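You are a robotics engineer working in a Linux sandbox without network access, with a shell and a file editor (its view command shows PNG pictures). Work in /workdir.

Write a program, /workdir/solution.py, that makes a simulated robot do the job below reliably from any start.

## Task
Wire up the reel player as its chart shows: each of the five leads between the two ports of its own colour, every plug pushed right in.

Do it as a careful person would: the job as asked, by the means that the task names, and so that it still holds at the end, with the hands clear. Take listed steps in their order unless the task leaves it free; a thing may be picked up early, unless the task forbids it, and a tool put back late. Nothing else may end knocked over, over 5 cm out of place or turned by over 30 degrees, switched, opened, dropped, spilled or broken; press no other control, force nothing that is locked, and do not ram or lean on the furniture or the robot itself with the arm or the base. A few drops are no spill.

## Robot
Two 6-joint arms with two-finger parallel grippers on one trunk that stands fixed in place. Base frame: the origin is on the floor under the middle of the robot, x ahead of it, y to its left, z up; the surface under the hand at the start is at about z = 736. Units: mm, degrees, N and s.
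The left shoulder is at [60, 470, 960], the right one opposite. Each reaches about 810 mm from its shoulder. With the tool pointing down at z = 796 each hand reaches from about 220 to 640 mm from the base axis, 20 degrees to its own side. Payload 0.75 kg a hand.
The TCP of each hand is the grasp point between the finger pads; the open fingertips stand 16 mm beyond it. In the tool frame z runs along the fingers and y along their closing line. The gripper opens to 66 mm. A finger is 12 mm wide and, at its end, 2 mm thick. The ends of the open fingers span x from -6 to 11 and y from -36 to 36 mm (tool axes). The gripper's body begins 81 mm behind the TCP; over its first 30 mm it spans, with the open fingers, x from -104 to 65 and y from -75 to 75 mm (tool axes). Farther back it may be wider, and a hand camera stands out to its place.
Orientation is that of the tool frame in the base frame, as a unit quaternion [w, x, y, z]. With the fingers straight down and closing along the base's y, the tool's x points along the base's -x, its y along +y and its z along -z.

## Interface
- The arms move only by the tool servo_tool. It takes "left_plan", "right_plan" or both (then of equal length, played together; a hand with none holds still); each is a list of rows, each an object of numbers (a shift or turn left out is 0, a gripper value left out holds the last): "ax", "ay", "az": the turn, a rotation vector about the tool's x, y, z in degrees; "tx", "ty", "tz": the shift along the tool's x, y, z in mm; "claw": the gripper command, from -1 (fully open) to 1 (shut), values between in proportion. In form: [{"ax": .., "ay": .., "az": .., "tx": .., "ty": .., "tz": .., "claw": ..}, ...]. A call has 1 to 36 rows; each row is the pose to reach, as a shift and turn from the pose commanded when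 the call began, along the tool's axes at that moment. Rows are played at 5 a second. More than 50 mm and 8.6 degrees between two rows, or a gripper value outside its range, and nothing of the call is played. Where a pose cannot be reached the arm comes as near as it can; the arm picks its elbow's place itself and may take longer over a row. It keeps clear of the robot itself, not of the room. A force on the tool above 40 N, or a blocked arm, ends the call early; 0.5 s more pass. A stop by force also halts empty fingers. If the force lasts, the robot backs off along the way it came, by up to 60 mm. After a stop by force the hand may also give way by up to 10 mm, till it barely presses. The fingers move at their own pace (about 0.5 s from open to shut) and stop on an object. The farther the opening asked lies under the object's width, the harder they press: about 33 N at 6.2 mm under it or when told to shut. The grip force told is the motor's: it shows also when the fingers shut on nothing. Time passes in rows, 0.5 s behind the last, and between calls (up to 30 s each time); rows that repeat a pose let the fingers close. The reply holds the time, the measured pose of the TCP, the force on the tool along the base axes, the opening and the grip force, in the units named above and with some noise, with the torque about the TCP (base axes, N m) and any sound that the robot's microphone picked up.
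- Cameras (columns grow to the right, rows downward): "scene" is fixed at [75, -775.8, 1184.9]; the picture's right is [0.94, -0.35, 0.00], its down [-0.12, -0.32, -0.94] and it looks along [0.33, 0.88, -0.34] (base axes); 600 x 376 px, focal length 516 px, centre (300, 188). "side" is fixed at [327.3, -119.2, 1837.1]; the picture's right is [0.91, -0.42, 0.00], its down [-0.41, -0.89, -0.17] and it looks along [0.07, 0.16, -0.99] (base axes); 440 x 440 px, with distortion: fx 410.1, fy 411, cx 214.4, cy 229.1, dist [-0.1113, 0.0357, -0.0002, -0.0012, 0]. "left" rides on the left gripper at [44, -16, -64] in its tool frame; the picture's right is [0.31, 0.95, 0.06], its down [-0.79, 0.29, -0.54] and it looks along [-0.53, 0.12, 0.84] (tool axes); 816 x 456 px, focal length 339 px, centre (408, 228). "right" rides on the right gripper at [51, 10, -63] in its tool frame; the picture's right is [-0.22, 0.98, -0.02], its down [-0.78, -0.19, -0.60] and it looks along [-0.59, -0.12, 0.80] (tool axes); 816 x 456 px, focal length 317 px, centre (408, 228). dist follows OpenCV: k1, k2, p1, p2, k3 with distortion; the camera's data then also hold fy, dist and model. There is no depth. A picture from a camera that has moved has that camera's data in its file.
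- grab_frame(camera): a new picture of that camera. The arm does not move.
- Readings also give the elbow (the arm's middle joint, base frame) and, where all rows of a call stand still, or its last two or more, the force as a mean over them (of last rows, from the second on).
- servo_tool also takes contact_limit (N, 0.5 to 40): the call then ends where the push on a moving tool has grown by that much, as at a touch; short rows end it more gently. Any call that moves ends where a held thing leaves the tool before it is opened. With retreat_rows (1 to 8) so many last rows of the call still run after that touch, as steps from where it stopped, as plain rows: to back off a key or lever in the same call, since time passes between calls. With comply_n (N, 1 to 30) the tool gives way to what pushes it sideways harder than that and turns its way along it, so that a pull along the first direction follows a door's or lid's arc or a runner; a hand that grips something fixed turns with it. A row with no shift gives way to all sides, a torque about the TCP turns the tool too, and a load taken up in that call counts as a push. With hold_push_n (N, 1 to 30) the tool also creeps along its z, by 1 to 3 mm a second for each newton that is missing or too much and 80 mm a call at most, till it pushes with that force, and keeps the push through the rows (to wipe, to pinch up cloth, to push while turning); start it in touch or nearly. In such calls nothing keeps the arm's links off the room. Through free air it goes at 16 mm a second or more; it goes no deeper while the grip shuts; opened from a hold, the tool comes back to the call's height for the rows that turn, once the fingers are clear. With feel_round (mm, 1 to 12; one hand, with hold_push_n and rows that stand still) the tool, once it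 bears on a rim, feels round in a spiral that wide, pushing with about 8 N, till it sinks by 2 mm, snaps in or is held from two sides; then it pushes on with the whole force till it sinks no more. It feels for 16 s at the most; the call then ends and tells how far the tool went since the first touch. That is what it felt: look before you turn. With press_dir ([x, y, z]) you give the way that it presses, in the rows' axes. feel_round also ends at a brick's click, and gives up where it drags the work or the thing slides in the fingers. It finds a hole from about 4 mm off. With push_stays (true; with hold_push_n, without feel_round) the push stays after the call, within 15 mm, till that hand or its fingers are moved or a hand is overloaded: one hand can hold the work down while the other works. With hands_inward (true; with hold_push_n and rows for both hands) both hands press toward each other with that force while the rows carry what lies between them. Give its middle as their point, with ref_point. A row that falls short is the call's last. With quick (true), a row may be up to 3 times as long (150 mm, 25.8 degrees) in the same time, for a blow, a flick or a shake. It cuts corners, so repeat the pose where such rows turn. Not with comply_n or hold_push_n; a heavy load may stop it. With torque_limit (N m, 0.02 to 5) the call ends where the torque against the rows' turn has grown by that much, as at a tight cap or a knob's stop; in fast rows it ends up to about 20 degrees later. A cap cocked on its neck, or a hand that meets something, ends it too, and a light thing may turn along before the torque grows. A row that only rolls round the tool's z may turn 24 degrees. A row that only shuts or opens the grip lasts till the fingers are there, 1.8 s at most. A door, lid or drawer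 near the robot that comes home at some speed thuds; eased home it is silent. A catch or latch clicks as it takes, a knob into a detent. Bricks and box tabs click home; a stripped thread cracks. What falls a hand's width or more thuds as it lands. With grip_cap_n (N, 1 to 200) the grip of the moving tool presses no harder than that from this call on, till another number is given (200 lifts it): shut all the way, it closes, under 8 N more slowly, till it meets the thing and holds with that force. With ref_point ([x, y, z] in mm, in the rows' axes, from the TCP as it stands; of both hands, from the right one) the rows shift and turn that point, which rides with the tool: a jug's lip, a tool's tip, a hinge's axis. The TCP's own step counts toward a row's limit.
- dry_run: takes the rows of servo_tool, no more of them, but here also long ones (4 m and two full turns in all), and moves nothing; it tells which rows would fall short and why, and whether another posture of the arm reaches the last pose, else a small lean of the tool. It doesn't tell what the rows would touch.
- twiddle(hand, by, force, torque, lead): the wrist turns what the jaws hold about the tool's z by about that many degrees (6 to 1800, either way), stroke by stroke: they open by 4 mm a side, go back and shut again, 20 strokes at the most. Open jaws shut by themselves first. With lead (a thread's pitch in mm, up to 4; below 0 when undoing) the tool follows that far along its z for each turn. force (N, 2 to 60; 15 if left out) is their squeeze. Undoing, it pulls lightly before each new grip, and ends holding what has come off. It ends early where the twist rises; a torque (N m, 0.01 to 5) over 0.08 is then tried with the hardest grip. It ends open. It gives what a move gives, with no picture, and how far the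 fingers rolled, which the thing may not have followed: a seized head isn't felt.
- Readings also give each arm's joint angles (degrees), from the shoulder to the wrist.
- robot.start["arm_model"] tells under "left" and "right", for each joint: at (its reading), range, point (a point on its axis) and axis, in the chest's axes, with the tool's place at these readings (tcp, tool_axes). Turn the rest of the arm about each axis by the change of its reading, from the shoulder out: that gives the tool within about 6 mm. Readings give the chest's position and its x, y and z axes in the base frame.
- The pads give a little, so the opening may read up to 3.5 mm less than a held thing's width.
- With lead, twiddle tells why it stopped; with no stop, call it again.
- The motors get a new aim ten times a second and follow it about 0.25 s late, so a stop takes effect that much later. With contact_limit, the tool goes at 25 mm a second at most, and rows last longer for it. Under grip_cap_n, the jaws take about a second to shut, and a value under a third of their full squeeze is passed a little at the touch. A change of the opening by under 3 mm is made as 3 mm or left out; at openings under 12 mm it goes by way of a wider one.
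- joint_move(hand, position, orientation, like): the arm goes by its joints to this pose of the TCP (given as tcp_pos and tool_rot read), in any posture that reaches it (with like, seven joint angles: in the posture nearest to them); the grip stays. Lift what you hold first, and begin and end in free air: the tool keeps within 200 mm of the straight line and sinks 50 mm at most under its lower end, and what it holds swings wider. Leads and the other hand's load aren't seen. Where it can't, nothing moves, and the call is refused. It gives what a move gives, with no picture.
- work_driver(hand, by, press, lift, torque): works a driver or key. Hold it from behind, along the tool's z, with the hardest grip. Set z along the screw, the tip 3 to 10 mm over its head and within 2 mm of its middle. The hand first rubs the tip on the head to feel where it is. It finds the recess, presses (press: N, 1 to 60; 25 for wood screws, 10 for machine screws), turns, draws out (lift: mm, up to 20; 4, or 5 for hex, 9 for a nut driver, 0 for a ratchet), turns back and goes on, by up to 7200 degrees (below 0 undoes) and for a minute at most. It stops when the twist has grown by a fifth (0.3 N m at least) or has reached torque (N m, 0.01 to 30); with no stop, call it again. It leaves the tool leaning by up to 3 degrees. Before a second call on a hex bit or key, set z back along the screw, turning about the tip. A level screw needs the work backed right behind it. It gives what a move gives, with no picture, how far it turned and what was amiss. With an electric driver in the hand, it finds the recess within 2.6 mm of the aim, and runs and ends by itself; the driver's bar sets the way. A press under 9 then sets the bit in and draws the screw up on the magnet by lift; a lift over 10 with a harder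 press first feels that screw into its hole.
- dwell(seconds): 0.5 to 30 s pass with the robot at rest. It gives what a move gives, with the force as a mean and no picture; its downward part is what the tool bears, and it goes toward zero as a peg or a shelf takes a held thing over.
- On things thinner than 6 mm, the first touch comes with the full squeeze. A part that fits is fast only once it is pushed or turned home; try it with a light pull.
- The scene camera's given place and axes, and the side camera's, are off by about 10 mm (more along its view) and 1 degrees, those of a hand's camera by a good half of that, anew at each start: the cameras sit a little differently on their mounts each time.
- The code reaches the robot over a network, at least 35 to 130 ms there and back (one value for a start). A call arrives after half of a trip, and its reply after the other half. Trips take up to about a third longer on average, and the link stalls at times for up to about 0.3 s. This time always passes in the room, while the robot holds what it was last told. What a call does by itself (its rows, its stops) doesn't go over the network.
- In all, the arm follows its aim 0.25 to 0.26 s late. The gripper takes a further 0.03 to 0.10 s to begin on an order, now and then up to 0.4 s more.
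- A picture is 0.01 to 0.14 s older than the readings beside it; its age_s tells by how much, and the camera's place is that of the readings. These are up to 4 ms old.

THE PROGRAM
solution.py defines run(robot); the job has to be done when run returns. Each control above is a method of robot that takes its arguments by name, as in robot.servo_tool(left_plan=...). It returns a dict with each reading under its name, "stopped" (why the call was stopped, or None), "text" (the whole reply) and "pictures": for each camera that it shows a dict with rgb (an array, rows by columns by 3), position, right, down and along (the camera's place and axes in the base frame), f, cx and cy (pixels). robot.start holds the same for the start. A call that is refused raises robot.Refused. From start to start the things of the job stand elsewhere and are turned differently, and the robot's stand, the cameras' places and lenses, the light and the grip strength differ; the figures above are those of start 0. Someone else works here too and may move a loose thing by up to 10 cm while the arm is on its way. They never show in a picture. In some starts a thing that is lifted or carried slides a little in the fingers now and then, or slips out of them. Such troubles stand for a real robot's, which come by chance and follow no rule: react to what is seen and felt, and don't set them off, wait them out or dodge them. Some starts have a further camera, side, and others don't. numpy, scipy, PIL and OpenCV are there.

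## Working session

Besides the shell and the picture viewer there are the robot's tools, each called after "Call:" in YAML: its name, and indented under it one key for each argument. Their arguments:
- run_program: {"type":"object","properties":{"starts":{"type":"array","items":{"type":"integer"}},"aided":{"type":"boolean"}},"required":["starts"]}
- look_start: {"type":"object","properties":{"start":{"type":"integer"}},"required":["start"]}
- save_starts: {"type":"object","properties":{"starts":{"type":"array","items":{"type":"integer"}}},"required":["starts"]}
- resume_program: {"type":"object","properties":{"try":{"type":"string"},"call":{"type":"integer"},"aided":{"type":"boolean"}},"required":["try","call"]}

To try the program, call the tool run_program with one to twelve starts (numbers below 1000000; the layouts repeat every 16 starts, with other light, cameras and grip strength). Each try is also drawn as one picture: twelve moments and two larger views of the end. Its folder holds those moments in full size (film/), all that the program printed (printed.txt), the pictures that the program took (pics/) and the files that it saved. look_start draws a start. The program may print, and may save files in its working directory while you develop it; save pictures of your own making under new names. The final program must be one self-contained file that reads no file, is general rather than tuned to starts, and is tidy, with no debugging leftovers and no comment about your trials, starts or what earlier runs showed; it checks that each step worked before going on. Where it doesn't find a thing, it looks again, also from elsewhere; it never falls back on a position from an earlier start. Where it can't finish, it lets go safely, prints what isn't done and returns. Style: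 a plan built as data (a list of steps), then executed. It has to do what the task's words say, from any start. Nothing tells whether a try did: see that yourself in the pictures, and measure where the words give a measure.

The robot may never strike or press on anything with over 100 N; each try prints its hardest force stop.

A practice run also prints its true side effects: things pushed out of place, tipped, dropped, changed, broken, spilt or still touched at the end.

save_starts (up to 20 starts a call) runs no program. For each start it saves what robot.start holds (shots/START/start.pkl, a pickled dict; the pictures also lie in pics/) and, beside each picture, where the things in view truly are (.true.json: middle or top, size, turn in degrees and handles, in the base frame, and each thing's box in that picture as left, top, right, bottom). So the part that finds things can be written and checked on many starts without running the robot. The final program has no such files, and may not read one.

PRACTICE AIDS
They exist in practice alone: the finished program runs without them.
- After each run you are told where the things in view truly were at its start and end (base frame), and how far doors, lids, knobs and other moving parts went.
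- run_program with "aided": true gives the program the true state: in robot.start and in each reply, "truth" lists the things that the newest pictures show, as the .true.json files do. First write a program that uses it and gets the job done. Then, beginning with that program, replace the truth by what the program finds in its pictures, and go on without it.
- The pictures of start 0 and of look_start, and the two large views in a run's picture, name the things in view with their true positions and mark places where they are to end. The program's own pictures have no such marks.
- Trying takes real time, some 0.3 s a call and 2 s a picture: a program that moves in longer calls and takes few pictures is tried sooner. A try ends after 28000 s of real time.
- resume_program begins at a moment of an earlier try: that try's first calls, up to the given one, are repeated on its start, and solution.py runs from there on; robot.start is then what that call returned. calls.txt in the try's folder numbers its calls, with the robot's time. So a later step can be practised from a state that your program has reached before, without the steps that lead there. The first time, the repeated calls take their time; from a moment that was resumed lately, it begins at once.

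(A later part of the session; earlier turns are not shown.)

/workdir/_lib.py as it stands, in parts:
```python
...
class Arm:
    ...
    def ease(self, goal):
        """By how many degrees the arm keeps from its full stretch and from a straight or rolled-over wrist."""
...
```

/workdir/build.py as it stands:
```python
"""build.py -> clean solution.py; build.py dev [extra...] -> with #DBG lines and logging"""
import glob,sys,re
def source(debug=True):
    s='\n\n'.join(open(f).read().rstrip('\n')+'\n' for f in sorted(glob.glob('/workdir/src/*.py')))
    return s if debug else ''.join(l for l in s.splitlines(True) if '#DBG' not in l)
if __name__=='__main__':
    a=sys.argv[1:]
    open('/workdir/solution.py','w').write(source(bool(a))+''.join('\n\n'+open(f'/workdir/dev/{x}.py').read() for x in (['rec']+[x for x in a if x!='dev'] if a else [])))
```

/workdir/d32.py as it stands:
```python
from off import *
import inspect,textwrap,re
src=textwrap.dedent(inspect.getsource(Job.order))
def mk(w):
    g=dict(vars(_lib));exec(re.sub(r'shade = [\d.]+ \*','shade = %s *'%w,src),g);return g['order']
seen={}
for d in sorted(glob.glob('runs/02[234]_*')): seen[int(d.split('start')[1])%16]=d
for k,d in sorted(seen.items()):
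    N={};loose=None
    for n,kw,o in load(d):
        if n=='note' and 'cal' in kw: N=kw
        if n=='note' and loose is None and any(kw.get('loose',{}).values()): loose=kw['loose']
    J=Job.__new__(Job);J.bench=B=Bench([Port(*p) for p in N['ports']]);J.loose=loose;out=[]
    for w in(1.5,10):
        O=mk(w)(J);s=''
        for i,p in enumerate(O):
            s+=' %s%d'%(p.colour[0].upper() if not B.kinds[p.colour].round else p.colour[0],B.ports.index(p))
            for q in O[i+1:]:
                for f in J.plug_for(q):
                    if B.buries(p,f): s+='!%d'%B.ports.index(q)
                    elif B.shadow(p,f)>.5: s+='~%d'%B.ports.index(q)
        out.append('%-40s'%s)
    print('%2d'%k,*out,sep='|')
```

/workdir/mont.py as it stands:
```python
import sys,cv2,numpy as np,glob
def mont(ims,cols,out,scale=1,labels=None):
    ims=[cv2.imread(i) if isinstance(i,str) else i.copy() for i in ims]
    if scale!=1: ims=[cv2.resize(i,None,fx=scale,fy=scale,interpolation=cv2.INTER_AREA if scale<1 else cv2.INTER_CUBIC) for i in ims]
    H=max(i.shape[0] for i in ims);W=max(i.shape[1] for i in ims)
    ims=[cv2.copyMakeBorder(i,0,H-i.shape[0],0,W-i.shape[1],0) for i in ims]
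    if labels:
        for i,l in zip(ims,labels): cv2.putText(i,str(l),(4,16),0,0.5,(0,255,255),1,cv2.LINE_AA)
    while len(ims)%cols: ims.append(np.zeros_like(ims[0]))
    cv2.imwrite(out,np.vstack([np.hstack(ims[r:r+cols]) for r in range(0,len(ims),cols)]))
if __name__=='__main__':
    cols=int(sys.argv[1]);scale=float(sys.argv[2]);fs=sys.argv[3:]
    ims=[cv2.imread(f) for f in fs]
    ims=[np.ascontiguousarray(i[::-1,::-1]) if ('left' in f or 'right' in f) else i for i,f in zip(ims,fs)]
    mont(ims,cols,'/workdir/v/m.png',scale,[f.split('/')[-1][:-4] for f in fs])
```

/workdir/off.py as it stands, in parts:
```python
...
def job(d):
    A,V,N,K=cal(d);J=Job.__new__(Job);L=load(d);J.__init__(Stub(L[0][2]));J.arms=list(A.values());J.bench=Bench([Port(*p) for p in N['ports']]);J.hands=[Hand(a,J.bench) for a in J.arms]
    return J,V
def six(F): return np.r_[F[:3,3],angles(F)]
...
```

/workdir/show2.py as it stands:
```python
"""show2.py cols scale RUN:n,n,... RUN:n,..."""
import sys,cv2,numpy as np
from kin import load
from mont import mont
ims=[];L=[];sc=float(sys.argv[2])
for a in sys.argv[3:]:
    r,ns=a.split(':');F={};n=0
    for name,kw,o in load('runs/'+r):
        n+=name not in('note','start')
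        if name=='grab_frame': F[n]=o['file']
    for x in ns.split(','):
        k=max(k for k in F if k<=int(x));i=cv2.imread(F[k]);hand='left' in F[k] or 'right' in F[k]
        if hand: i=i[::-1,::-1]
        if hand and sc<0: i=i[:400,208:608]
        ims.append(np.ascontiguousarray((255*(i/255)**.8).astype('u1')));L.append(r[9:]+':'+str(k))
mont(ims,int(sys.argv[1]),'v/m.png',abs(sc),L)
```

```bash
cd /workdir && sed -i '1a import _lib' d32.py && OPENBLAS_NUM_THREADS=1 python3 d32.py; cat dev/go.py; cat off.py; ./lg 025 0 9999 | grep -v '^\[[0-9]* *[0-9]*s\]    ' | cut -c1-150 | head -120
```

```text
 0| B7 B4 Y3 Y1 r6 w2 w0 g5 g8 r9          | B7 B4 Y3 Y1 r6 w2 w0 g5 g8 r9          
 1| B4 Y3 B7 Y1~0 w2 r6 w0 g5 g8 r9        | B4 Y3 B7 Y1~0 w2 r6 w0 g5 g8 r9        
 2| B7 B4 Y3 Y1 w2 r6 w0 g5 g8 r9          | B7 B4 Y3 Y1 w2 r6 w0 g5 g8 r9          
 3| B4 Y3 Y1 B7 r6 w2 w0 g5 g8 r9          | B4 Y3 Y1 B7 r6 w2 w0 g5 g8 r9          
 4| B4 Y3 Y1 B7 w2 r6 w0 g5 r9 g8          | B4 Y3 Y1 B7 w2 r6 w0 g5 r9 g8          
 5| B4 Y3~2 Y1 w2 w0 r9~8 B7 r6 g5 g8      | B4 Y3~2 Y1 B7!9 r6 w2 w0 g5 g8 r9      
 6| B7 r6 w0 w2 B4 Y3 Y1 g5 g8 r9          | B7 Y1!3 Y3!2 B4!2 r6 w0 w2 g5 g8 r9    
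 7| B4 Y3 Y1 w2 w0 g5 g8 r9 r6~7 B7        | B4 Y3 Y1 B7!6!9 w2 r6 w0 g5 g8 r9      
 8| B4 Y3 B7 r6 w2 Y1 w0 g5 g8 r9          | B4 Y3 B7 Y1!2 r6 w0 w2 g5 g8 r9        
 9| B7~9 r6 r9 w0 Y3 Y1 w2 B4 g5 g8        | B7~9 B4!2 Y3!0 Y1 r6 w0 w2 g5 g8 r9    
10| B4 Y3 w2 w0 Y1 g5 g8 r9 r6 B7          | B4 Y3 B7!6 Y1!0 w2 r6 w0 g5 g8 r9      
11| B4 B7 Y3~0 Y1 r6 w0 w2 g5 g8 r9        | B4 B7 Y3~0 Y1 r6 w0 w2 g5 g8 r9        
12| B4~7 Y3 Y1~0 w2 r6 B7 w0 g5 g8 r9      | B4~7 Y3 Y1~0 B7!6 w2 r6 w0 g5 g8 r9    
13| B4 B7 r6 w2 Y3 Y1 w0 g5 g8 r9          | B4 B7 Y3!2 Y1 r6 w2 w0 g5 g8 r9        
14| B4 Y3 r6 g8 w2 r9 g5 B7 Y1!0 w0        | B4 Y3 Y1!0 B7!5~9 r6 g8 w2 g5 w0 r9    
15| B4 Y3 Y1 r9 w2 w0 B7!6 r6 g5 g8        | B4 Y3 Y1 B7!6 r9 r6 w2 w0 g5 g8        
def run(robot):
    robot,job=restore(robot)
    for p in job.bench.ports: p.pressed=p.taken
    todo=[p for p in job.bench.ports if not p.taken]
    undone=execute([s for s in wiring_plan(job) if s.arguments[0] in todo],job)
    job.clear_hands();print(undone)
"""offline access: everything of src/ plus logs of tries"""
import build,sys,pickle,json,glob,time
open('/workdir/_lib.py','w').write(build.source())
import _lib
from _lib import *
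from kin import load
from mont import mont
np.set_printoptions(precision=2,suppress=True,linewidth=200)
_lib.dbg=print
class Stub:
    def __init__(s,st): s.start=st
def views(d):
    L=load(d);r=Stub(L[1][1].get('start',L[0][2]));A={h:Arm(r,h) for h in('left','right')};V=[];n=0
    for name,kw,o in L:
        n+=name not in('note','start')
        if 'left_tcp_pos' in o:
            for a in A.values(): a.read(o)
        if name=='grab_frame' and kw['camera'] in A:
            p=dict(o['pictures'][kw['camera']]);p['rgb']=cv2.imread(o['file'])[...,::-1].copy();V.append(View(A[kw['camera']],p));V[-1].truth=o.get('truth');V[-1].n=n
    return A,V
def bgr(v,g=.75): return np.ascontiguousarray((255*(v.rgb[...,::-1]/255)**g).astype('u1'))
def crop(v,px,size=120,z=3,c=None,col=(0,255,0)):
    c=np.round((px.min(0)+px.max(0))/2 if c is None else c)-size//2
    im=cv2.warpAffine(bgr(v),np.array([[z,0,-c[0]*z],[0,z,-c[1]*z]],float),(int(size*z),int(size*z)),flags=cv2.INTER_CUBIC)
    for p in px: cv2.circle(im,tuple(np.round((p-c)*z*16).astype(int).tolist()),8,col,-1,cv2.LINE_AA,4)
    return np.ascontiguousarray(im[::-1,::-1])
def cal(d):
    A,V=views(d);N={}
    for n,k,o in load(d):
        if n=='note' and 'cal' in k: N=k
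    for a,(c,m,t) in zip(A.values(),N['cal']): a.correction,a.mount,a.tint,a.model=c,m,t,a.chain.corrected(c)
    return A,{v.n:v for v in V},N,{c:PlugKind(c,N['scale']) for c in COLOURS}
def overlay(v,K,F,size=130,z=3,held=False):
    T=F if held else between(v.tool,F);P=K.outline(v,T)[0];C=between(v.arm.mount,T)
    return crop(v,v.pixels(carry(C,P)),size,z,c=v.pixels(carry(C,(-14,0,0))))
def job(d):
    A,V,N,K=cal(d);J=Job.__new__(Job);L=load(d);J.__init__(Stub(L[0][2]));J.arms=list(A.values());J.bench=Bench([Port(*p) for p in N['ports']]);J.hands=[Hand(a,J.bench) for a in J.arms]
    return J,V
def six(F): return np.r_[F[:3,3],angles(F)]
_lib.six=six
def brief(b,ms): return ' '.join('(%.0f %.0f %.0f | %.2f %.2f)'%(*six(between(b.row,m.frame))[[0,1,3]],m.support,m.visible) for m in ms)
_lib.brief=brief
[0 893s] STEP 4 plug the blue lead
[4 898s]  spot (-111 97 -144 | 0.84 1.00)
[7 902s]  second 0.84 0.54 0.84 [-129.5 85.4 58.3 -143.6 38.0 -89.5]
[20 922s]  RELAY drag right -10 [-118.1 93.8] [-147.0 -60.8 -72.0] [-198.5 -174.7]
[29 940s]  astride [0.9 1.4 4.7] [-8.0 -11.0 19.0] [0.3 -4.2 0.4 0.9 -0.0 4.3] 0.12
[31 943s]  shut 0.0 -17.0 [2.8 0.0 -5.3 -0.0 0.4 -0.3]
[31 943s] SETBACK the fingers shut on nothing
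[34 948s] STEP 4 plug the blue lead
[38 954s]  spot (-111 98 -143 | 0.77 1.00)
[42 962s]  second 0.77 0.58 0.74 [-116.4 92.5 10.8 -143.0 -22.2 104.6]
[55 982s]  RELAY drag left -10 [-103.1 102.5] [-149.0 -9.8 60.0] [-239.4 -96.1]
[65 1005s]  astride [0.3 -2.0 1.4] [7.0 -9.0 9.0] [0.6 -2.2 -0.1 1.1 -0.1 6.8] 0.05
[67 1008s]  shut 0.0 -17.0 [1.3 0.0 -2.1 0.0 0.7 0.2]
[67 1008s] SETBACK the fingers shut on nothing
[70 1012s] STEP 4 plug the blue lead
[75 1024s]  spot (-111 97 -143 | 0.88 0.86)
[79 1032s]  second 0.88 0.62 0.76 [-116.3 92.9 9.5 -143.2 -23.7 107.2]
[86 1042s]  port 2 [-1.0 -0.0 0.4]
[92 1057s]  plug [2.4 -1.9 -0.3 -0.9 0.1 0.5] 0.82 0.98
[95 1060s]  plug [-1.1 0.5 -0.1 -0.5 0.0 -0.1] 0.85 0.96
[98 1062s]  plug [0.1 -0.0 -0.0 0.3 -0.2 -0.1] 0.81 1.00
[98 1062s]  lies [-116.4 91.8 7.8 -142.7 -24.7 107.7]
[98 1062s]  grip left 35 -13 0 18 -9
[108 1086s]  astride [-1.0 -0.2 -0.4] [-8.0 5.0 4.0] [-0.5 0.9 -0.0 1.8 -0.5 1.4] 0.70
[109 1088s]  shut 9.2 -7.8 [-1.5 0.0 -2.2 -0.0 1.6 83.9]
[114 1093s]  held [0.2 0.4 -2.1 1.0 1.1 87.9] 0.57 0.56 COVERED
[114 1093s] SETBACK a pose is out of reach
[156 1154s] STEP 5 plug the green lea
[161 1162s]  spot (-95 -305 -7 | 0.80 0.85) (-63 -373 -49 | 0.76 1.00)
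[164 1166s]  second 0.80 0.79 0.81 [-95.5 -304.8 5.3 -8.1 -5.7 10.9]
[171 1178s]  port 2 [-0.4 -0.0 0.1]
[176 1186s]  plug [0.0 0.2 0.7 -0.4 -0.5 -0.1] 0.83 1.00
[179 1190s]  plug [-0.3 -0.1 0.1 -0.3 -1.4 1.0] 0.82 1.00
[182 1193s]  plug [0.7 -0.2 -0.5 0.3 1.2 3.1] 0.74 1.00
[182 1193s]  lies [-94.8 -305.0 5.6 -7.1 -1.3 2.0]
[182 1193s]  grip right 25 -13 18 7 -22
[191 1208s]  astride [0.0 -0.5 0.7] [-4.0 -3.0 5.0] [0.7 0.5 1.2 1.7 2.7 -12.2] 0.74
[192 1209s]  shut 11.5 -0.3 [0.5 0.0 0.3 0.0 1.4 -10.1]
[197 1215s]  held [1.1 0.1 -0.3 0.7 -0.1 -23.6] 0.69 0.67 
[208 1228s]  held [0.8 -0.0 -0.2 0.3 -0.2 -27.3] 0.61 0.61 
[211 1232s]  held [1.8 -0.1 -0.5 0.6 1.4 -29.4] 0.82 0.84 
[222 1243s]  PRESS green right 25 push 20 [1.0 -0.1 -0.8] True
[232 1256s]  seated green right [0.3 -0.0 -0.1 0.4 -1.4 -13.3] 0.73 1.00 [-0.5 0.2 0.0]
[232 1256s] STEP 8 plug the green lea
[236 1263s]  spot (-38 -180 -86 | 0.88 0.99)
[239 1268s]  second 0.88 0.65 0.81 [-37.0 -180.8 5.3 -69.1 -30.0 27.1]
[251 1286s]  RELAY drag right -10 [-42.6 -166.3] [-131.0 -79.8 -162.0] [-249.3 -62.5]
[261 1313s]  astride [1.2 0.1 2.4] [-6.0 -8.0 11.0] [0.1 1.0 -0.1 1.9 -0.3 4.8] 0.13
[263 1316s]  shut 2.9 -8.9 [4.7 0.0 -5.6 0.0 0.4 0.4]
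[278 1342s]  spot (-60 -140 -37 | 0.78 1.00)
[281 1346s]  second 0.78 0.81 0.93 [-61.2 -138.2 3.1 -31.9 -21.9 13.7]
[288 1357s]  port 2 [-0.6 0.2 0.2]
[293 1363s]  plug [-0.2 -0.5 1.6 -0.5 7.8 21.0] 0.95 1.00
[296 1366s]  plug [-0.3 0.3 0.5 0.5 0.9 -2.9] 0.90 1.00
[299 1369s]  plug [-0.0 0.1 0.0 0.2 0.1 2.7] 0.89 1.00
[299 1369s]  lies [-61.5 -139.0 5.2 -34.2 -13.2 33.8]
[299 1369s]  grip right 30 -13 0 14 -1
[308 1383s]  astride [0.7 0.2 1.4] [2.0 2.0 4.0] [0.4 0.1 0.2 1.2 1.2 -0.6] 0.93
[309 1385s]  shut 11.4 -0.4 [0.8 0.0 -0.4 0.0 1.5 33.2]
[314 1390s]  held [1.2 -0.1 -0.8 0.1 2.1 34.5] 0.70 0.73 
[322 1401s]  held [0.6 -0.3 -0.5 -0.3 2.4 38.1] 0.86 0.86 
[325 1404s]  held [0.8 -0.4 -0.3 -0.4 2.9 36.9] 0.86 0.86 
[339 1418s]  PRESS green right 30 push 24.0 [1.0 -0.3 -0.5] True
[349 1429s]  seated green right [0.1 0.1 0.1 -0.2 -0.2 -11.9] 0.80 1.00 [0.0 -0.0 -0.1]
[349 1429s] STEP 4 plug the blue lead
[354 1437s]  spot (-44 129 65 | 0.61 1.00)
[357 1442s]  spot (-55 103 -116 | 0.70 1.00)
[360 1447s]  second 0.70 0.55 0.65 [-57.0 102.7 9.9 -117.2 2.5 24.0]
[372 1462s]  RELAY drag left -10 [-48.8 118.7] [-117.0 28.2 84.0] [-165.2 -22.4]
[380 1480s]  astride [0.2 -0.6 1.0] [-5.0 6.0 4.0] [0.4 -0.7 -0.1 -1.1 -0.2 2.6] 0.05
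[381 1482s]  shut 0.0 -17.0 [1.8 0.0 -1.2 0.0 0.6 0.4]
[381 1482s] SETBACK the fingers shut on nothing
[384 1487s] STEP 4 plug the blue lead
[388 1494s]  spot (-54 104 -120 | 0.83 1.00)
[391 1500s]  second 0.83 0.52 0.75 [-76.7 89.8 41.7 -125.0 12.2 11.3]
[398 1510s]  port 2 [-0.6 0.1 0.0]
[403 1522s]  plug [-5.8 -3.0 -1.1 -4.4 -0.1 -8.8] 0.28 1.00
[406 1526s]  plug [-3.1 -5.4 -9.6 -8.8 -14.5 -9.2] 0.23 1.00
[409 1529s]  plug [-6.8 -5.1 -6.0 -11.3 -8.9 -11.5] 0.17 1.00
[409 1529s]  lies [-76.7 89.8 41.7 -125.0 12.2 11.3]
[409 1529s] SETBACK the plug is not where it was seen
[409 1529s] STEP 4 plug the blue lead
[414 1540s]  spot (-56 100 -120 | 0.68 1.00)
[417 1544s]  second 0.68 0.48 0.61 [-56.0 100.2 2.8 -112.3 -25.5 -22.9]
[429 1560s]  RELAY drag left -10 [-49.8 115.2] [-105.0 76.2 -138.0] [-166.2 46.4]
[438 1583s]  astride [-0.5 -0.1 1.0] [-0.0 1.0 5.0] [-0.1 -0.2 -0.1 1.1 -0.1 7.8] 0.05
[439 1585s]  shut 0.0 -17.0 [-0.5 0.0 -0.9 0.0 -0.1 -0.1]
[439 1585s] SETBACK the fingers shut on nothing
[442 1590s] STEP 5 plug the green lea
[451 1608s]  seated green right [0.0 -0.0 -0.1 2.0 -1.1 -14.9] 0.79 1.00 [-0.9 0.1 0.4]
[451 1608s] STEP 8 plug the green lea
[459 1618s]  seated green right [0.2 0.0 -0.0 -0.5 -0.7 -12.2] 0.80 1.00 [-0.6 0.2 0.2]
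[459 1618s] STEP 4 plug the blue lead
[464 1627s]  spot (-70 114 -138 | 0.80 1.00)
[467 1632s]  second 0.80 0.42 0.78 [-73.7 112.1 9.7 -133.9 -20.7 -58.5]
[479 1647s]  RELAY drag left -10 [-62.0 124.2] [-117.0 62.2 -120.0] [-171.4 21.6]
[488 1669s]  astride [0.0 -0.8 1.4] [-3.0 5.0 7.0] [-2.8 0.4 0.4 1.7 1.5 -2.4] 0.06
[489 1671s]  shut 0.0 -17.0 [-0.4 0.0 -0.9 0.0 -0.1 -0.1]
[489 1671s] SETBACK the fingers shut on nothing
[492 1675s] STEP 4 plug the blue lead
[496 1685s]  spot (-75 112 -141 | 0.84 1.00)
[499 1690s]  second 0.84 0.62 0.84 [-78.0 109.7 8.9 -139.2 -22.4 -66.2]
[511 1704s]  RELAY drag left 20 [-65.4 120.6] [-120.0 -14.8 -60.0] [-158.1 -93.0]
[519 1724s]  astride [-0.3 -0.3 1.4] [-8.0 12.0 6.0] [-0.9 -1.6 0.0 -0.1 0.8 -0.5] 0.03
[520 1726s]  shut 2.0 -15.0 [-0.3 0.0 -1.1 0.0 0.1 -0.1]
[534 1746s]  spot (-70 147 165 | 0.68 1.00)
[537 1751s]  spot (-69 149 149 | 0.69 1.00)
[540 1755s]  spot (-69 149 149 | 0.69 1.00)
[544 1766s]  spot (-69 149 149 | 0.69 1.00)
[548 1776s]  spot (-67 145 154 | 0.78 1.00)
[551 1782s]  second 0.78 0.46 0.57 [-71.4 145.0 21.2 167.3 36.6 95.1]
[563 1799s]  RELAY drag left 5 [-57.3 141.8] [-141.0 20.2 -126.0] [-229.0 -46.5]
[572 1821s]  astride [-0.1 0.6 1.1] [-8.0 12.0 6.0] [-1.2 -0.9 -0.1 1.7 0.4 2.7] 0.01
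[573 1823s]  shut 1.9 -15.1 [0.4 0.0 -0.9 0.0 -0.1 -0.1]
[587 1846s]  spot 
[590 1849s]  spot (-155 101 144 | 0.82 0.78)
[593 1854s]  second 0.82 0.83 0.93 [-156.2 101.6 6.5 141.7 -20.5 25.9]
[600 1864s]  port 2 [-1.1 -0.0 0.3]
[606 1882s]  plug [-0.2 0.6 0.2 0.4 1.4 -0.8] 0.86 1.00
[609 1884s]  plug [0.1 -0.1 -0.2 -0.1 -0.1 -0.6] 0.86 1.00
```

```bash
cd /workdir && cat src/40_plugs*
```

```text
# ---------------------------------------------------------------- plugs
# A plug's frame lies in the front face of its body, with x along the metal tip. Pushed home, it is the port's frame.

# Sides of the body; its length, width and height; the boot's length and diameters; the tip's length, width and height.
SOUND_PLUG = (6, (26.7, 11.8, 11.8), (12.2, 8.25, 5.85), (13.0, 3.25, 3.25))
PLUG_SIZES = {
    "white": SOUND_PLUG,
    "yellow": (4, (28.8, 20.1, 11.0), (9.7, 7.8, 5.85), (8.7, 14.0, 4.5)),
    "blue": (4, (28.7, 16.2, 9.45), (9.7, 7.6, 5.9), (8.7, 12.0, 4.5)),
    "green": (8, (26.6, 12.1, 12.1), (12.2, 8.2, 5.8), (8.8, 5.0, 5.0)),
    "red": SOUND_PLUG,
}
CHROMA = {"red": (1, -0.6, -0.4), "yellow": (0.4, 0.6, -1), "green": (-0.6, 1, -0.4), "blue": (-1, 0, 1)}
DEGREES = np.repeat([1, np.pi / 180], 3)
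SCATTER = np.vstack([np.zeros(6), np.random.default_rng(0).normal(size=(3000, 6))])


def polygon(sides, width):
    turns = (np.arange(sides) + 0.5) * 2 * np.pi / sides
    return np.c_[np.sin(turns), np.cos(turns)] * width / 2


def rectangle(width, height, rounding):
    return polygon(12, 2 * rounding) + np.sign(polygon(12, 1)) * [width / 2 - rounding, height / 2 - rounding]


def solid(*sections):
    """The corners of a convex part, from pairs of a place along x and the section there."""
    return np.vstack([np.insert(section, 0, x, axis=1) for x, section in sections])


def bevelled(length, section, bevel):
    end = section * (1 - bevel / section.max(axis=0))
    return solid((-length, end), (bevel - length, section), (-bevel, section), (0, end))


def inside(corners, pixels, margin):
    faces = ConvexHull(corners, qhull_options="QJ").equations
    return (pixels @ faces[:, :2].T + faces[:, 2]).max(axis=1) < margin


def warmth(rgb):
    return np.log(rgb + 0.02) @ np.float32([0.5, 0.5, -1])


def paleness(rgb):
    """The white lead is both lighter and warmer than the table."""
    return np.log(rgb.mean(axis=-1) + 0.02) + 2.5 * warmth(rgb)


def other_lead(view, pixels, colour):
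    """Which pixels have the strong colour of another lead. White turns brownish in the shade."""
    rgb = sample(view.rgb, pixels) / view.arm.tint
    hue, saturation = hue_and_saturation(rgb)
    alike = np.any([hue_distance(hue, other) < 22 for other in HUES if other != colour], axis=0)
    return alike & (saturation > (0.7 if colour == "white" else 0.55)) & (rgb.max(axis=-1) > 30)


@dataclass
class Match:
    """A plug's pose, the share of its visible outline that the pictures bear out, and the share that is visible."""
    frame: np.ndarray
    support: float = 0.0
    visible: float = 0.0
    views: tuple = ()


class PlugKind:
    """The plugs of one lead: body, boot, first bit of cable and metal tip."""

    def __init__(self, colour, scale):
        sides, (length, width, height), (boot, thick, thin), (tip, tip_width, tip_height) = PLUG_SIZES[colour]
        if sides == 4:
            body, blade = bevelled(length, rectangle(width, height, 1.2), 0.7), rectangle(tip_width, tip_height, 0.3)
            metal = solid((0, blade), (tip, blade))
        else:
            body, pin = bevelled(length, polygon(sides, width), 0.4), polygon(12, tip_width)
            metal = solid((0, pin), (tip - 0.7, pin), (tip, 0.7 * pin))
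        self.parts = [scale * part for part in (
            body, solid((-length, polygon(16, thick)), (-length - boot, polygon(16, thin))),
            solid((-length - boot, polygon(12, 4.2)), (-length - boot - 10, polygon(12, 4.2))), metal)]
        self.colour, self.round, self.tip = colour, sides > 4, tip * scale
        self.length, self.width, self.height = np.ptp(self.parts[0], axis=0)
        self.middle, self.section = pose((-self.length / 2, 0, 0)), polygon(sides, self.width)

    def believes(self, match):
        return match.visible > 0.4 and match.support > (0.64 if self.colour == "white" else 0.7)

    def rolled(self, frame, roll):
        """The frame of a plug on the table, tipped over one of its long edges."""
        height = np.ptp(carry(pose(roll=roll), self.parts[0])[:, 2])
        return raised(frame, (height - self.height) / 2) @ pose(roll=roll)

    def covered(self, view, held):
        """Whether another lead lies over a plug that has this frame in the tool's."""
        along, across = np.linspace(2 - self.length, -3, 16), np.linspace(-0.3, 0.3, 5) * self.width
        top = carry(held, lattice(along, across, [0.45 * self.height]))
        pixels = view.pixels(within(view.arm.mount, top))
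        rgb = sample(view.rgb, pixels) / view.arm.tint
        pale = hue_and_saturation(rgb)[1] < {"white": 0, "yellow": 0.5}.get(self.colour, 0.25)
        white = pale & (warmth(rgb / 150) > 0) & (rgb.max(axis=-1) > 30)
        return np.mean((white | other_lead(view, pixels, self.colour)) & ~behind_fingers(view, top)) > 0.12

    def edge_image(self, view):
        """The picture in a form that rises on the way out of such a plug."""
        rgb = blurred(view.rgb, 0.8) / view.arm.tint
        if self.colour == "white":
            return -rgb.mean(axis=2) * (1 + 2 * np.clip(warmth(rgb / 150), -0.05, 0.1))
        return -rgb @ np.float32(CHROMA[self.colour])

    def creases(self, eye):
        """Points on the edges between those faces of the body that are turned to the eye, and their directions."""
        front, back = solid((0, self.section)), solid((-self.length, self.section))
        middles = (front + np.roll(front, 1, axis=0)) / 2
        facing = (unit(eye - middles) * unit(middles)).sum(axis=1) > 0.2
        end = back if eye[0] < 0 else front
        lengthwise, across = np.c_[front, back], np.c_[end, np.roll(end, 1, axis=0)]
        return np.vstack([lengthwise[facing & np.roll(facing, -1)], across[facing]]).reshape(-1, 2, 3)

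    def outline(self, view, in_tool):
        """The visible points of the edges in the plug's frame, their normals in the picture,
        how far each may as well be a fall as a rise, and the share of the points that is visible."""
        in_camera = between(view.arm.mount, in_tool)
        corners = [view.pixels(carry(in_camera, part)) for part in self.parts]
        white, found = self.colour == "white", []

        def add(points, normals, either, part):
            pixels = view.pixels(carry(in_camera, points))
            covered = np.any([inside(corners[other], pixels, 1) for other in {0, 1, 2} - {part}], axis=0)
            found.append(np.c_[points, normals, np.full(len(points), either)][~covered])

        for part in (0, 1, 3) if white else (0, 1):
            shares, normals = outline(corners[part], 2.0)
            add(shares @ self.parts[part], -normals if part == 3 else normals, 0.5 * white, part)
        for edge in self.creases(within(in_camera, (0, 0, 0))) if white else ():
            along = np.subtract(*view.pixels(carry(in_camera, edge)))
            points = np.linspace(*edge, 3 + int(min(np.linalg.norm(along), 200) / 6))[1:-1]
            add(points, np.tile(unit(along[::-1] * [1, -1]), (len(points), 1)), 1.0, 0)
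        found = np.vstack(found)
        places = carry(in_camera, found[:, :3])
        pixels = view.pixels(places)
        seen = (view.shows(pixels) & ~behind_fingers(view, carry(view.arm.mount, 0.95 * places))
                & ~other_lead(view, pixels - found[:, 3:5], self.colour))
        return found[seen, :3], found[seen, 3:5], found[seen, 5], seen.sum() / max(len(seen), 1)

    def fit(self, views, guess, spread, held=False):
        """The plug near the guess, which may be off by about spread (mm, degrees); if held, in the tool's frame."""
        images = [self.edge_image(view) for view in views]
        tools = [np.eye(4) if held else view.tool for view in views]
        middles = [between(tool @ view.arm.mount, guess @ self.middle) for view, tool in zip(views, tools)]
        spread = spread * DEGREES

        def frame(change):
            return guess @ self.middle @ screw(change * spread) @ np.linalg.inv(self.middle)

        def project(k, points, changes):
            steps = np.atleast_2d(changes) * spread
            turned = within(self.middle, points) @ Rotation.from_rotvec(-steps[:, 3:]).as_matrix()
            return views[k].pixels(carry(middles[k], turned + steps[:, None, :3]))

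        def outlines(change):
            return [self.outline(view, between(tool, frame(change))) for view, tool in zip(views, tools)]

        def search(change, width, gap):
            changes, contrasts = change + width * SCATTER, [np.zeros((len(SCATTER), 1))]
            for k, (points, normals, either, _) in enumerate(outlines(change)):
                few = slice(0, None, 1 + len(points) // 50)
                pixels, step = project(k, points[few], changes), gap * normals[few]
                rise = np.tanh((sample(images[k], pixels + step) - sample(images[k], pixels - step)) / 30)
                contrasts.append(np.maximum(rise, -either[few] * rise))
            return changes[np.argmax(np.hstack(contrasts).mean(axis=1) - 0.003 * (changes ** 2).sum(axis=1))]

        def refine(change):
            for reach in (5, 3, 2, 2):
                found, edges = outlines(change), []
                for k, (points, normals, either, _) in enumerate(found):
                    pixels = project(k, points, change)[0]
                    shift, strength = find_edges(images[k], pixels, normals, reach, either[:, None])
                    edges.append((k, points, normals, pixels + shift[:, None] * normals, strength))
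                strength = np.concatenate([edge[-1] for edge in edges])
                if len(strength) < 12:
                    return Match(guess)
                weights = np.clip((strength - 3) / 5, 0, 1)

                def gaps(change):
                    return np.concatenate([((project(k, points, change)[0] - seen) * normals).sum(axis=1)
                                           for k, points, normals, seen, _ in edges])

                def misfit(change):
                    return np.r_[softened(weights * gaps(change), reach / 3), change]

                change = least_squares(misfit, change, max_nfev=8).x
            support = np.mean(weights * np.exp(-gaps(change) ** 2))
            return Match(frame(change), support, max(visible for *_, visible in found), tuple(views))

        starts = np.zeros(6), search(search(np.zeros(6), 1.0, 4.0), 0.35, 2.0)
        return max(map(refine, starts), key=lambda match: match.support)
```

```bash
cd /workdir && ./lg 025 609 9999 | cut -c1-150 | head -90; ./lg 025 108 156
```

```text
[609 1884s]  plug [0.1 -0.1 -0.2 -0.1 -0.1 -0.6] 0.86 1.00
[612 1887s]  plug [0.3 -0.0 -0.1 0.2 0.3 0.4] 0.88 1.00
[612 1887s]  lies [-156.7 101.4 6.5 141.5 -18.8 24.7]
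[612 1887s]  grip left 35 -13 0 29 -9
[616 1894s] SETBACK a pose is out of reach
[616 1894s] STEP 4 plug the blue lead
[621 1910s]  spot (-156 101 147 | 0.86 1.00)
[624 1914s]  second 0.86 0.73 0.92 [-156.1 101.4 6.5 141.7 -19.8 28.4]
[637 1934s]  RELAY drag left -10 [-142.8 90.9] [-133.0 9.2 -156.0] [-205.5 -47.3]
[646 1959s]  astride [0.2 -0.4 1.0] [-4.0 6.0 5.0] [-0.4 1.4 -0.1 0.8 -0.2 -13.2] 0.05
[647 1961s]  shut 1.2 -15.8 [-0.0 0.0 -0.9 0.0 -0.0 -0.3]
[647 1961s] SETBACK the fingers shut on nothing
[650 1965s] STEP 5 plug the green lea
[659 1985s]  seated green right [-0.1 0.1 0.2 2.6 0.5 10.5] 0.73 1.00 [-0.1 -0.1 -0.1]
[659 1985s] STEP 8 plug the green lea
[667 1995s]  seated green right [0.1 0.1 -0.0 -0.7 -0.4 -11.9] 0.81 1.00 [-0.5 0.2 0.0]
[667 1995s] STEP 4 plug the blue lead
[672 2005s]  spot (-145 95 149 | 0.81 1.00)
[675 2011s]  second 0.81 0.67 0.86 [-146.3 93.5 10.2 141.8 -15.2 -27.8]
[682 2021s]  port 2 [-0.9 0.0 0.4]
[688 2038s]  plug [-0.1 1.0 -1.7 0.8 -2.6 3.3] 0.65 1.00
[691 2041s]  plug [-0.8 -0.4 0.4 -0.6 0.7 1.7] 0.60 1.00
[694 2044s]  plug [0.8 -0.1 0.5 -0.5 1.6 -2.9] 0.59 1.00
[694 2044s]  lies [-146.1 93.3 9.4 141.1 -15.2 -26.0]
[694 2044s]  grip left 30 -13 0 20 -11
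[704 2068s]  astride [-0.2 -0.7 -1.1] [-2.0 3.0 3.0] [-0.2 -0.1 -0.2 -0.3 -0.2 3.1] 0.43
[705 2070s]  shut 9.2 -7.8 [0.7 0.0 -1.0 0.0 0.4 -0.9]
[710 2074s]  held [0.1 0.0 1.3 0.5 9.4 -1.3] 0.33 0.33 
[710 2074s] SETBACK a pose is out of reach
[746 2126s]     miss 7 [6.0 -13.0 -6.0]
[747 2128s]     miss 8 [5.0 -9.0 -6.0]
[748 2129s]     miss 8 [4.0 -8.0 -8.0]
[749 2131s]     miss 9 [7.0 -15.0 -6.0]
[750 2132s]     miss 9 [6.0 -13.0 -6.0]
[751 2134s]     miss 9 [7.0 -14.0 -7.0]
[752 2135s]     miss 8 [1.0 -4.0 2.0]
[758 2145s] STEP 4 plug the blue lead
[761 2149s]  spot (-140 127 -128 | 0.82 1.00)
[764 2153s]  second 0.82 0.55 0.80 [-143.8 126.7 9.7 -129.6 1.7 75.8]
[771 2164s]  port 2 [-0.8 -0.1 0.1]
[777 2178s]  plug [0.8 -1.6 -1.0 -2.0 -1.0 -0.7] 0.85 1.00
[780 2182s]  plug [-0.7 0.9 0.3 -0.8 -0.4 0.4] 0.75 1.00
[783 2185s]  plug [-0.1 0.2 0.0 0.4 -0.0 0.4] 0.71 1.00
[783 2185s]  lies [-143.3 126.4 9.1 -128.9 -1.0 75.9]
[783 2185s]  grip left 40 -13 0 11 -13
[793 2209s]  astride [-1.0 0.6 -0.1] [-8.0 5.0 9.0] [-0.1 -0.1 -0.2 0.7 -0.5 -0.1] 0.59
[794 2211s]  shut 9.3 -7.7 [-0.4 0.0 -3.5 0.0 -1.1 50.6]
[799 2216s]  held [-0.8 -2.0 -1.9 -1.7 1.0 51.0] 0.21 0.21 COVERED
[799 2216s] SETBACK the plug sits badly in the fingers
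[849 2288s] STEP 4 plug the blue lead
[853 2293s]  spot (-150 111 -100 | 0.96 1.00)
[856 2298s]  second 0.96 0.86 0.87 [-150.8 111.6 9.6 -101.0 2.3 91.8]
[863 2312s]  plug [0.8 0.4 0.1 -0.2 -0.4 -0.1] 0.95 1.00
[866 2315s]  plug [-0.4 1.0 0.2 -0.3 0.1 -0.4] 0.91 1.00
[869 2318s]  plug [-0.0 0.0 -0.0 -0.5 -0.0 0.0] 0.90 1.00
[869 2318s]  lies [-149.9 111.0 7.7 -100.1 -0.4 90.7]
[869 2318s]  RELAY left 0 -13 18 [-104.0 26.2]
[879 2342s]  astride [-1.1 0.5 0.1] [-6.0 9.0 8.0] [-0.4 0.2 -0.2 0.3 0.0 -0.1] 0.92
[880 2344s]  shut 9.1 -7.9 [0.1 0.0 -3.1 0.0 0.0 65.4]
[885 2349s]  held [1.3 0.7 -2.6 0.5 0.9 89.5] 0.36 0.70 
[905 2380s]  spot (-97 72 -58 | 0.83 0.85)
[908 2385s]  second 0.83 0.56 0.79 [-102.2 70.0 15.5 -58.9 0.9 -28.9]
[915 2395s]  port 2 [-0.7 -0.0 0.2]
[920 2404s]  plug [-0.3 5.8 -2.5 0.6 1.3 -38.9] 0.55 0.91
[923 2408s]  plug [1.0 2.3 0.3 2.4 0.8 -21.4] 0.48 0.87
[926 2411s]  plug [-0.2 -0.0 -1.5 0.0 -2.2 -12.7] 0.82 0.88
[926 2411s]  lies [-98.9 71.1 8.5 -58.3 -0.2 -102.0]
[926 2411s]  grip left 30 -13 0 17 -11
[936 2435s]  astride [-0.3 -1.6 0.8] [2.0 -1.0 4.0] [-0.7 -3.4 -2.5 -5.8 -11.4 -1.0] 0.49
[937 2437s]  shut 9.2 -7.8 [-0.9 0.0 -2.9 0.0 -0.5 -77.1]
[942 2442s]  held [-1.0 4.0 -1.9 6.5 1.2 -74.9] 0.22 0.39 
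[948 2457s] SETBACK another lead came up with the plug
[948 2457s] STEP 5 plug the green lea
[956 2471s]  seated green right [0.1 -0.0 -0.1 2.1 -1.2 -15.4] 0.80 1.00 [-0.8 0.1 0.2]
[956 2471s] STEP 8 plug the green lea
[964 2482s]  seated green right [0.1 0.1 0.0 -0.9 0.1 -12.2] 0.80 1.00 [-0.3 -0.0 0.1]
[108 1086s]  astride [-1.0 -0.2 -0.4] [-8.0 5.0 4.0] [-0.5 0.9 -0.0 1.8 -0.5 1.4] 0.70
[109 1088s]  shut 9.2 -7.8 [-1.5 0.0 -2.2 -0.0 1.6 83.9]
[114 1093s]  held [0.2 0.4 -2.1 1.0 1.1 87.9] 0.57 0.56 COVERED
[114 1093s] SETBACK a pose is out of reach
[143 1135s]     miss 6 [6.0 -10.0 -6.0]
[144 1136s]     miss 6 [4.0 -6.0 0.0]
[145 1138s]     miss 7 [4.0 -6.0 0.0]
[146 1139s]     miss 7 [4.0 -6.0 -0.0]
[147 1141s]     miss 8 [4.0 -8.0 -1.0]
[148 1142s]     miss 8 [6.0 -10.0 -6.0]
[149 1144s]     miss 9 [8.0 -10.0 -6.0]
[150 1145s]     miss 9 [0.0 -5.0 1.0]
[151 1146s]     miss 9 [1.0 -7.0 2.0]
[152 1148s]     miss 9 [2.0 -7.0 2.0]
[153 1149s]     miss 9 [3.0 -8.0 -6.0]
[156 1154s] STEP 5 plug the green lea
```

```bash
cd /workdir && sed -n '/^class Chain/,$p' src/10_geometry.py && cat > d33.py <<'E'
from off import *
J,V=job('runs/025_start9609')
a=J.arms[0];print(np.degrees(a.chain.limits), np.degrees(a.chain.zero))
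for n in (108,114,612,704,710):
    v=V[n];print(n,np.degrees(v.joints),six(v.tool),a.ease(v.tool))
E
OPENBLAS_NUM_THREADS=1 python3 d33.py; python3 show2.py 3 0.6 025_start9609:4,593,612,704,710,761,853,885,905
```

```text
class Chain:
    """The kinematics of one arm."""

    def __init__(self, model, chest):
        self.moving = [k for k, (low, high) in enumerate(model["range"]) if high > low]
        self.zero = np.radians(model["at"])[self.moving]
        self.limits = np.radians(model["range"])[self.moving]
        self.points = np.array(model["point"])[self.moving] + chest
        self.axes = unit(np.array(model["axis"])[self.moving])
        self.tool = pose_from_axes(np.add(model["tcp"], chest), model["tool_axes"])
        self.root = np.eye(4)
        self.hinges = np.zeros((6, 4, 4))
        self.hinges[:, :3, :3] = np.cross(np.eye(3), self.axes[:, None])
        self.hinges[:, :3, 3] = np.cross(self.points, self.axes)

    def corrected(self, correction):
        """The chain with offsets on its six readings, and with a shift and turn of its tool and of its shoulder."""
        chain = copy.copy(self)
        chain.zero, chain.tool = self.zero - correction[:6], self.tool @ screw(correction[6:12])
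        chain.root = pose(self.points[0]) @ screw(correction[12:]) @ pose(-self.points[0])
        return chain

    def links(self, joints):
        turn = (joints - self.zero)[..., None, None]
        steps = np.eye(4) + np.sin(turn) * self.hinges + (1 - np.cos(turn)) * (self.hinges @ self.hinges)
        return list(itertools.accumulate(np.moveaxis(steps, -3, 0), np.matmul, initial=self.root))[1:]

    def forward(self, joints):
        return self.links(joints)[-1] @ self.tool

    def jacobian(self, joints):
        links = self.links(joints)
        tcp = carry(links[-1], self.tool[:3, 3])
        axes = np.array([link[:3, :3] @ axis for link, axis in zip(links, self.axes)])
        arms = np.array([tcp - carry(link, point) for link, point in zip(links, self.points)])
        return np.hstack([np.cross(axes, arms), axes]).T

    def inverse(self, goal, joints):
        """The joints near the given ones that reach the goal, with elbow and wrist bent down, or None."""
        joints = joints.copy()
        for _ in range(30):
            tool = self.forward(joints)
            error = (unscrew(between(tool, goal)).reshape(2, 3) @ tool[:3, :3].T).ravel()
            step = np.linalg.lstsq(self.jacobian(joints), error, rcond=None)[0]
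            joints += step / max(1.0, abs(step).max() / 0.4)
            joints[[2, 4]] = np.maximum(joints[[2, 4]], 0.03)
            if abs(step).max() < 1e-4:
                joints[[3, 5]] = (joints[[3, 5]] + np.pi) % (2 * np.pi) - np.pi
                return joints if np.all((joints > self.limits[:, 0]) & (joints < self.limits[:, 1])) else None
        return NoneTraceback (most recent call last):
  File "/workdir/d33.py", line 2, in <module>
    J,V=job('runs/025_start9609')
        ~~~^^^^^^^^^^^^^^^^^^^^^^
  File "/workdir/off.py", line 37, in job
    A,V,N,K=cal(d);J=Job.__new__(Job);L=load(d);J.__init__(Stub(L[0][2]));J.arms=list(A.values());J.bench=Bench([Port(*p) for p in N['ports']]);J.hands=[Hand(a,J.bench) for a in J.arms]
                                                ~~~~~~~~~~^^^^^^^^^^^^^^^
  File "/workdir/_lib.py", line 1507, in __init__
    self.arms = [Arm(robot, name) for name in ("left", "right")]
                 ~~~^^^^^^^^^^^^^
  File "/workdir/_lib.py", line 907, in __init__
    self.mount = self.told_mount = between(self.chain.tool, told_camera(robot.start["pictures"][name]))
                                                                        ~~~~~~~~~~~~~~~~~~~~~~~^^^^^^
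KeyError: 'right'
```

View /workdir/v/m.png

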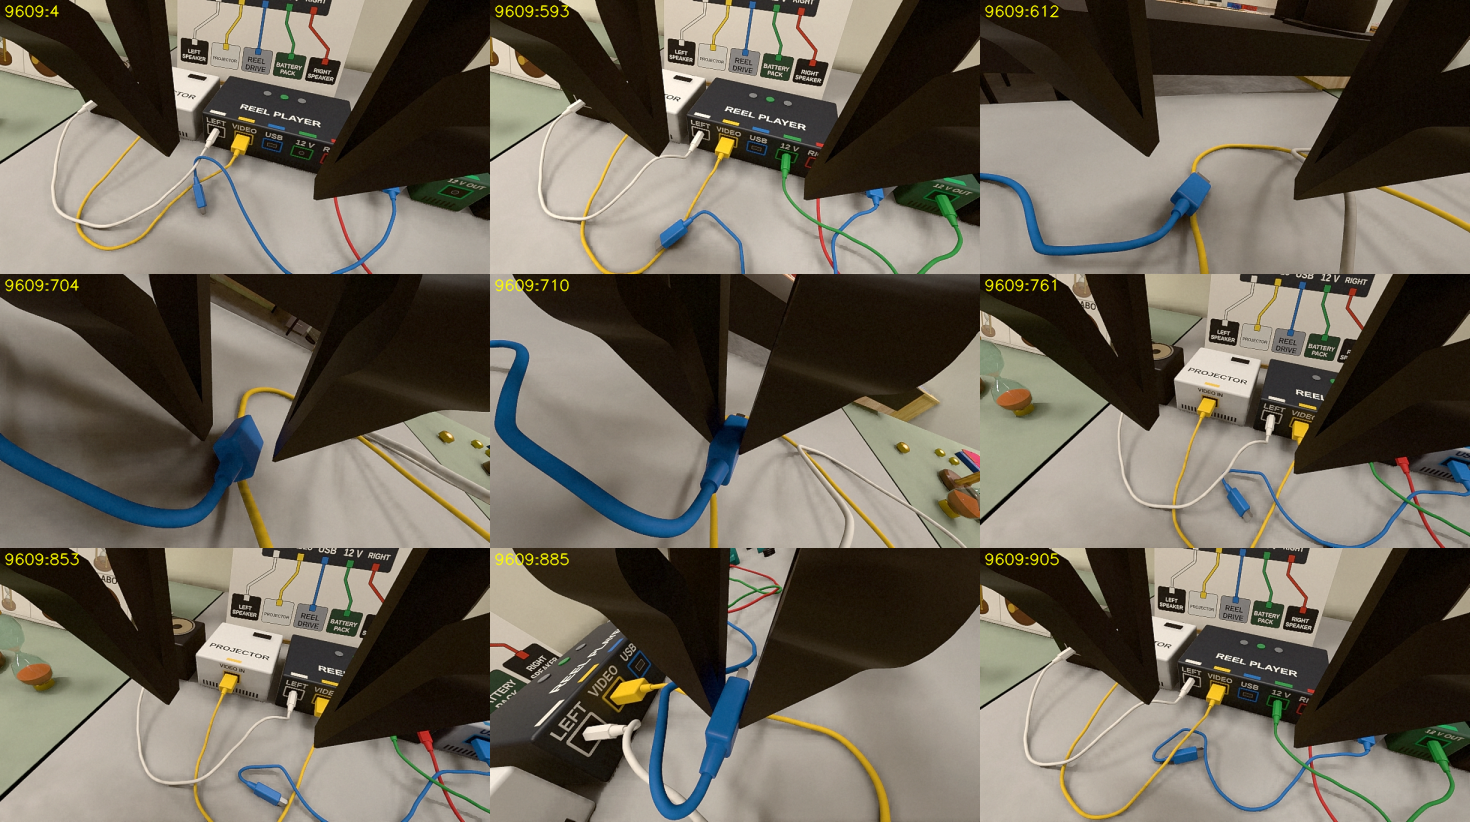

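```bash
cd /workdir && sed -i "s/J.__init__(Stub(L\[0\]\[2\]))/J.__init__(Stub(L[1][1].get('start',L[0][2])))/" off.py && OPENBLAS_NUM_THREADS=1 python3 d33.py
```

```text
[[-175.  175.]
 [-104.   70.]
 [   2.  178.]
 [-175.  175.]
 [-105.  126.]
 [-175.  175.]] [59.8   8.97 74.3   0.06 97.68 59.51]
108 [  41.74   35.6   100.48   32.47   28.39 -134.56] [393.76 105.26 767.83  26.07  -7.36 157.27] 18.388358752180554
114 [  39.58   29.62   98.98   26.82   35.97 -129.73] [406.35 116.59 818.19  26.18  -7.36 157.71] 25.966309863314535
612 [  47.59   49.33   59.84    3.25   84.51 -166.14] [ 390.46   95.89  815.82  -35.46  -14.65 -179.81] 31.841422293152966
704 [  57.68   61.36   49.04  -13.64   92.1  -143.68] [ 367.08   78.35  766.19  -23.43  -11.49 -155.43] 21.037080475766658
710 [  56.6    61.24   38.97  -14.43  102.   -146.72] [ 383.27   73.2   818.55  -22.83  -11.48 -155.14] 10.965732698123887
```

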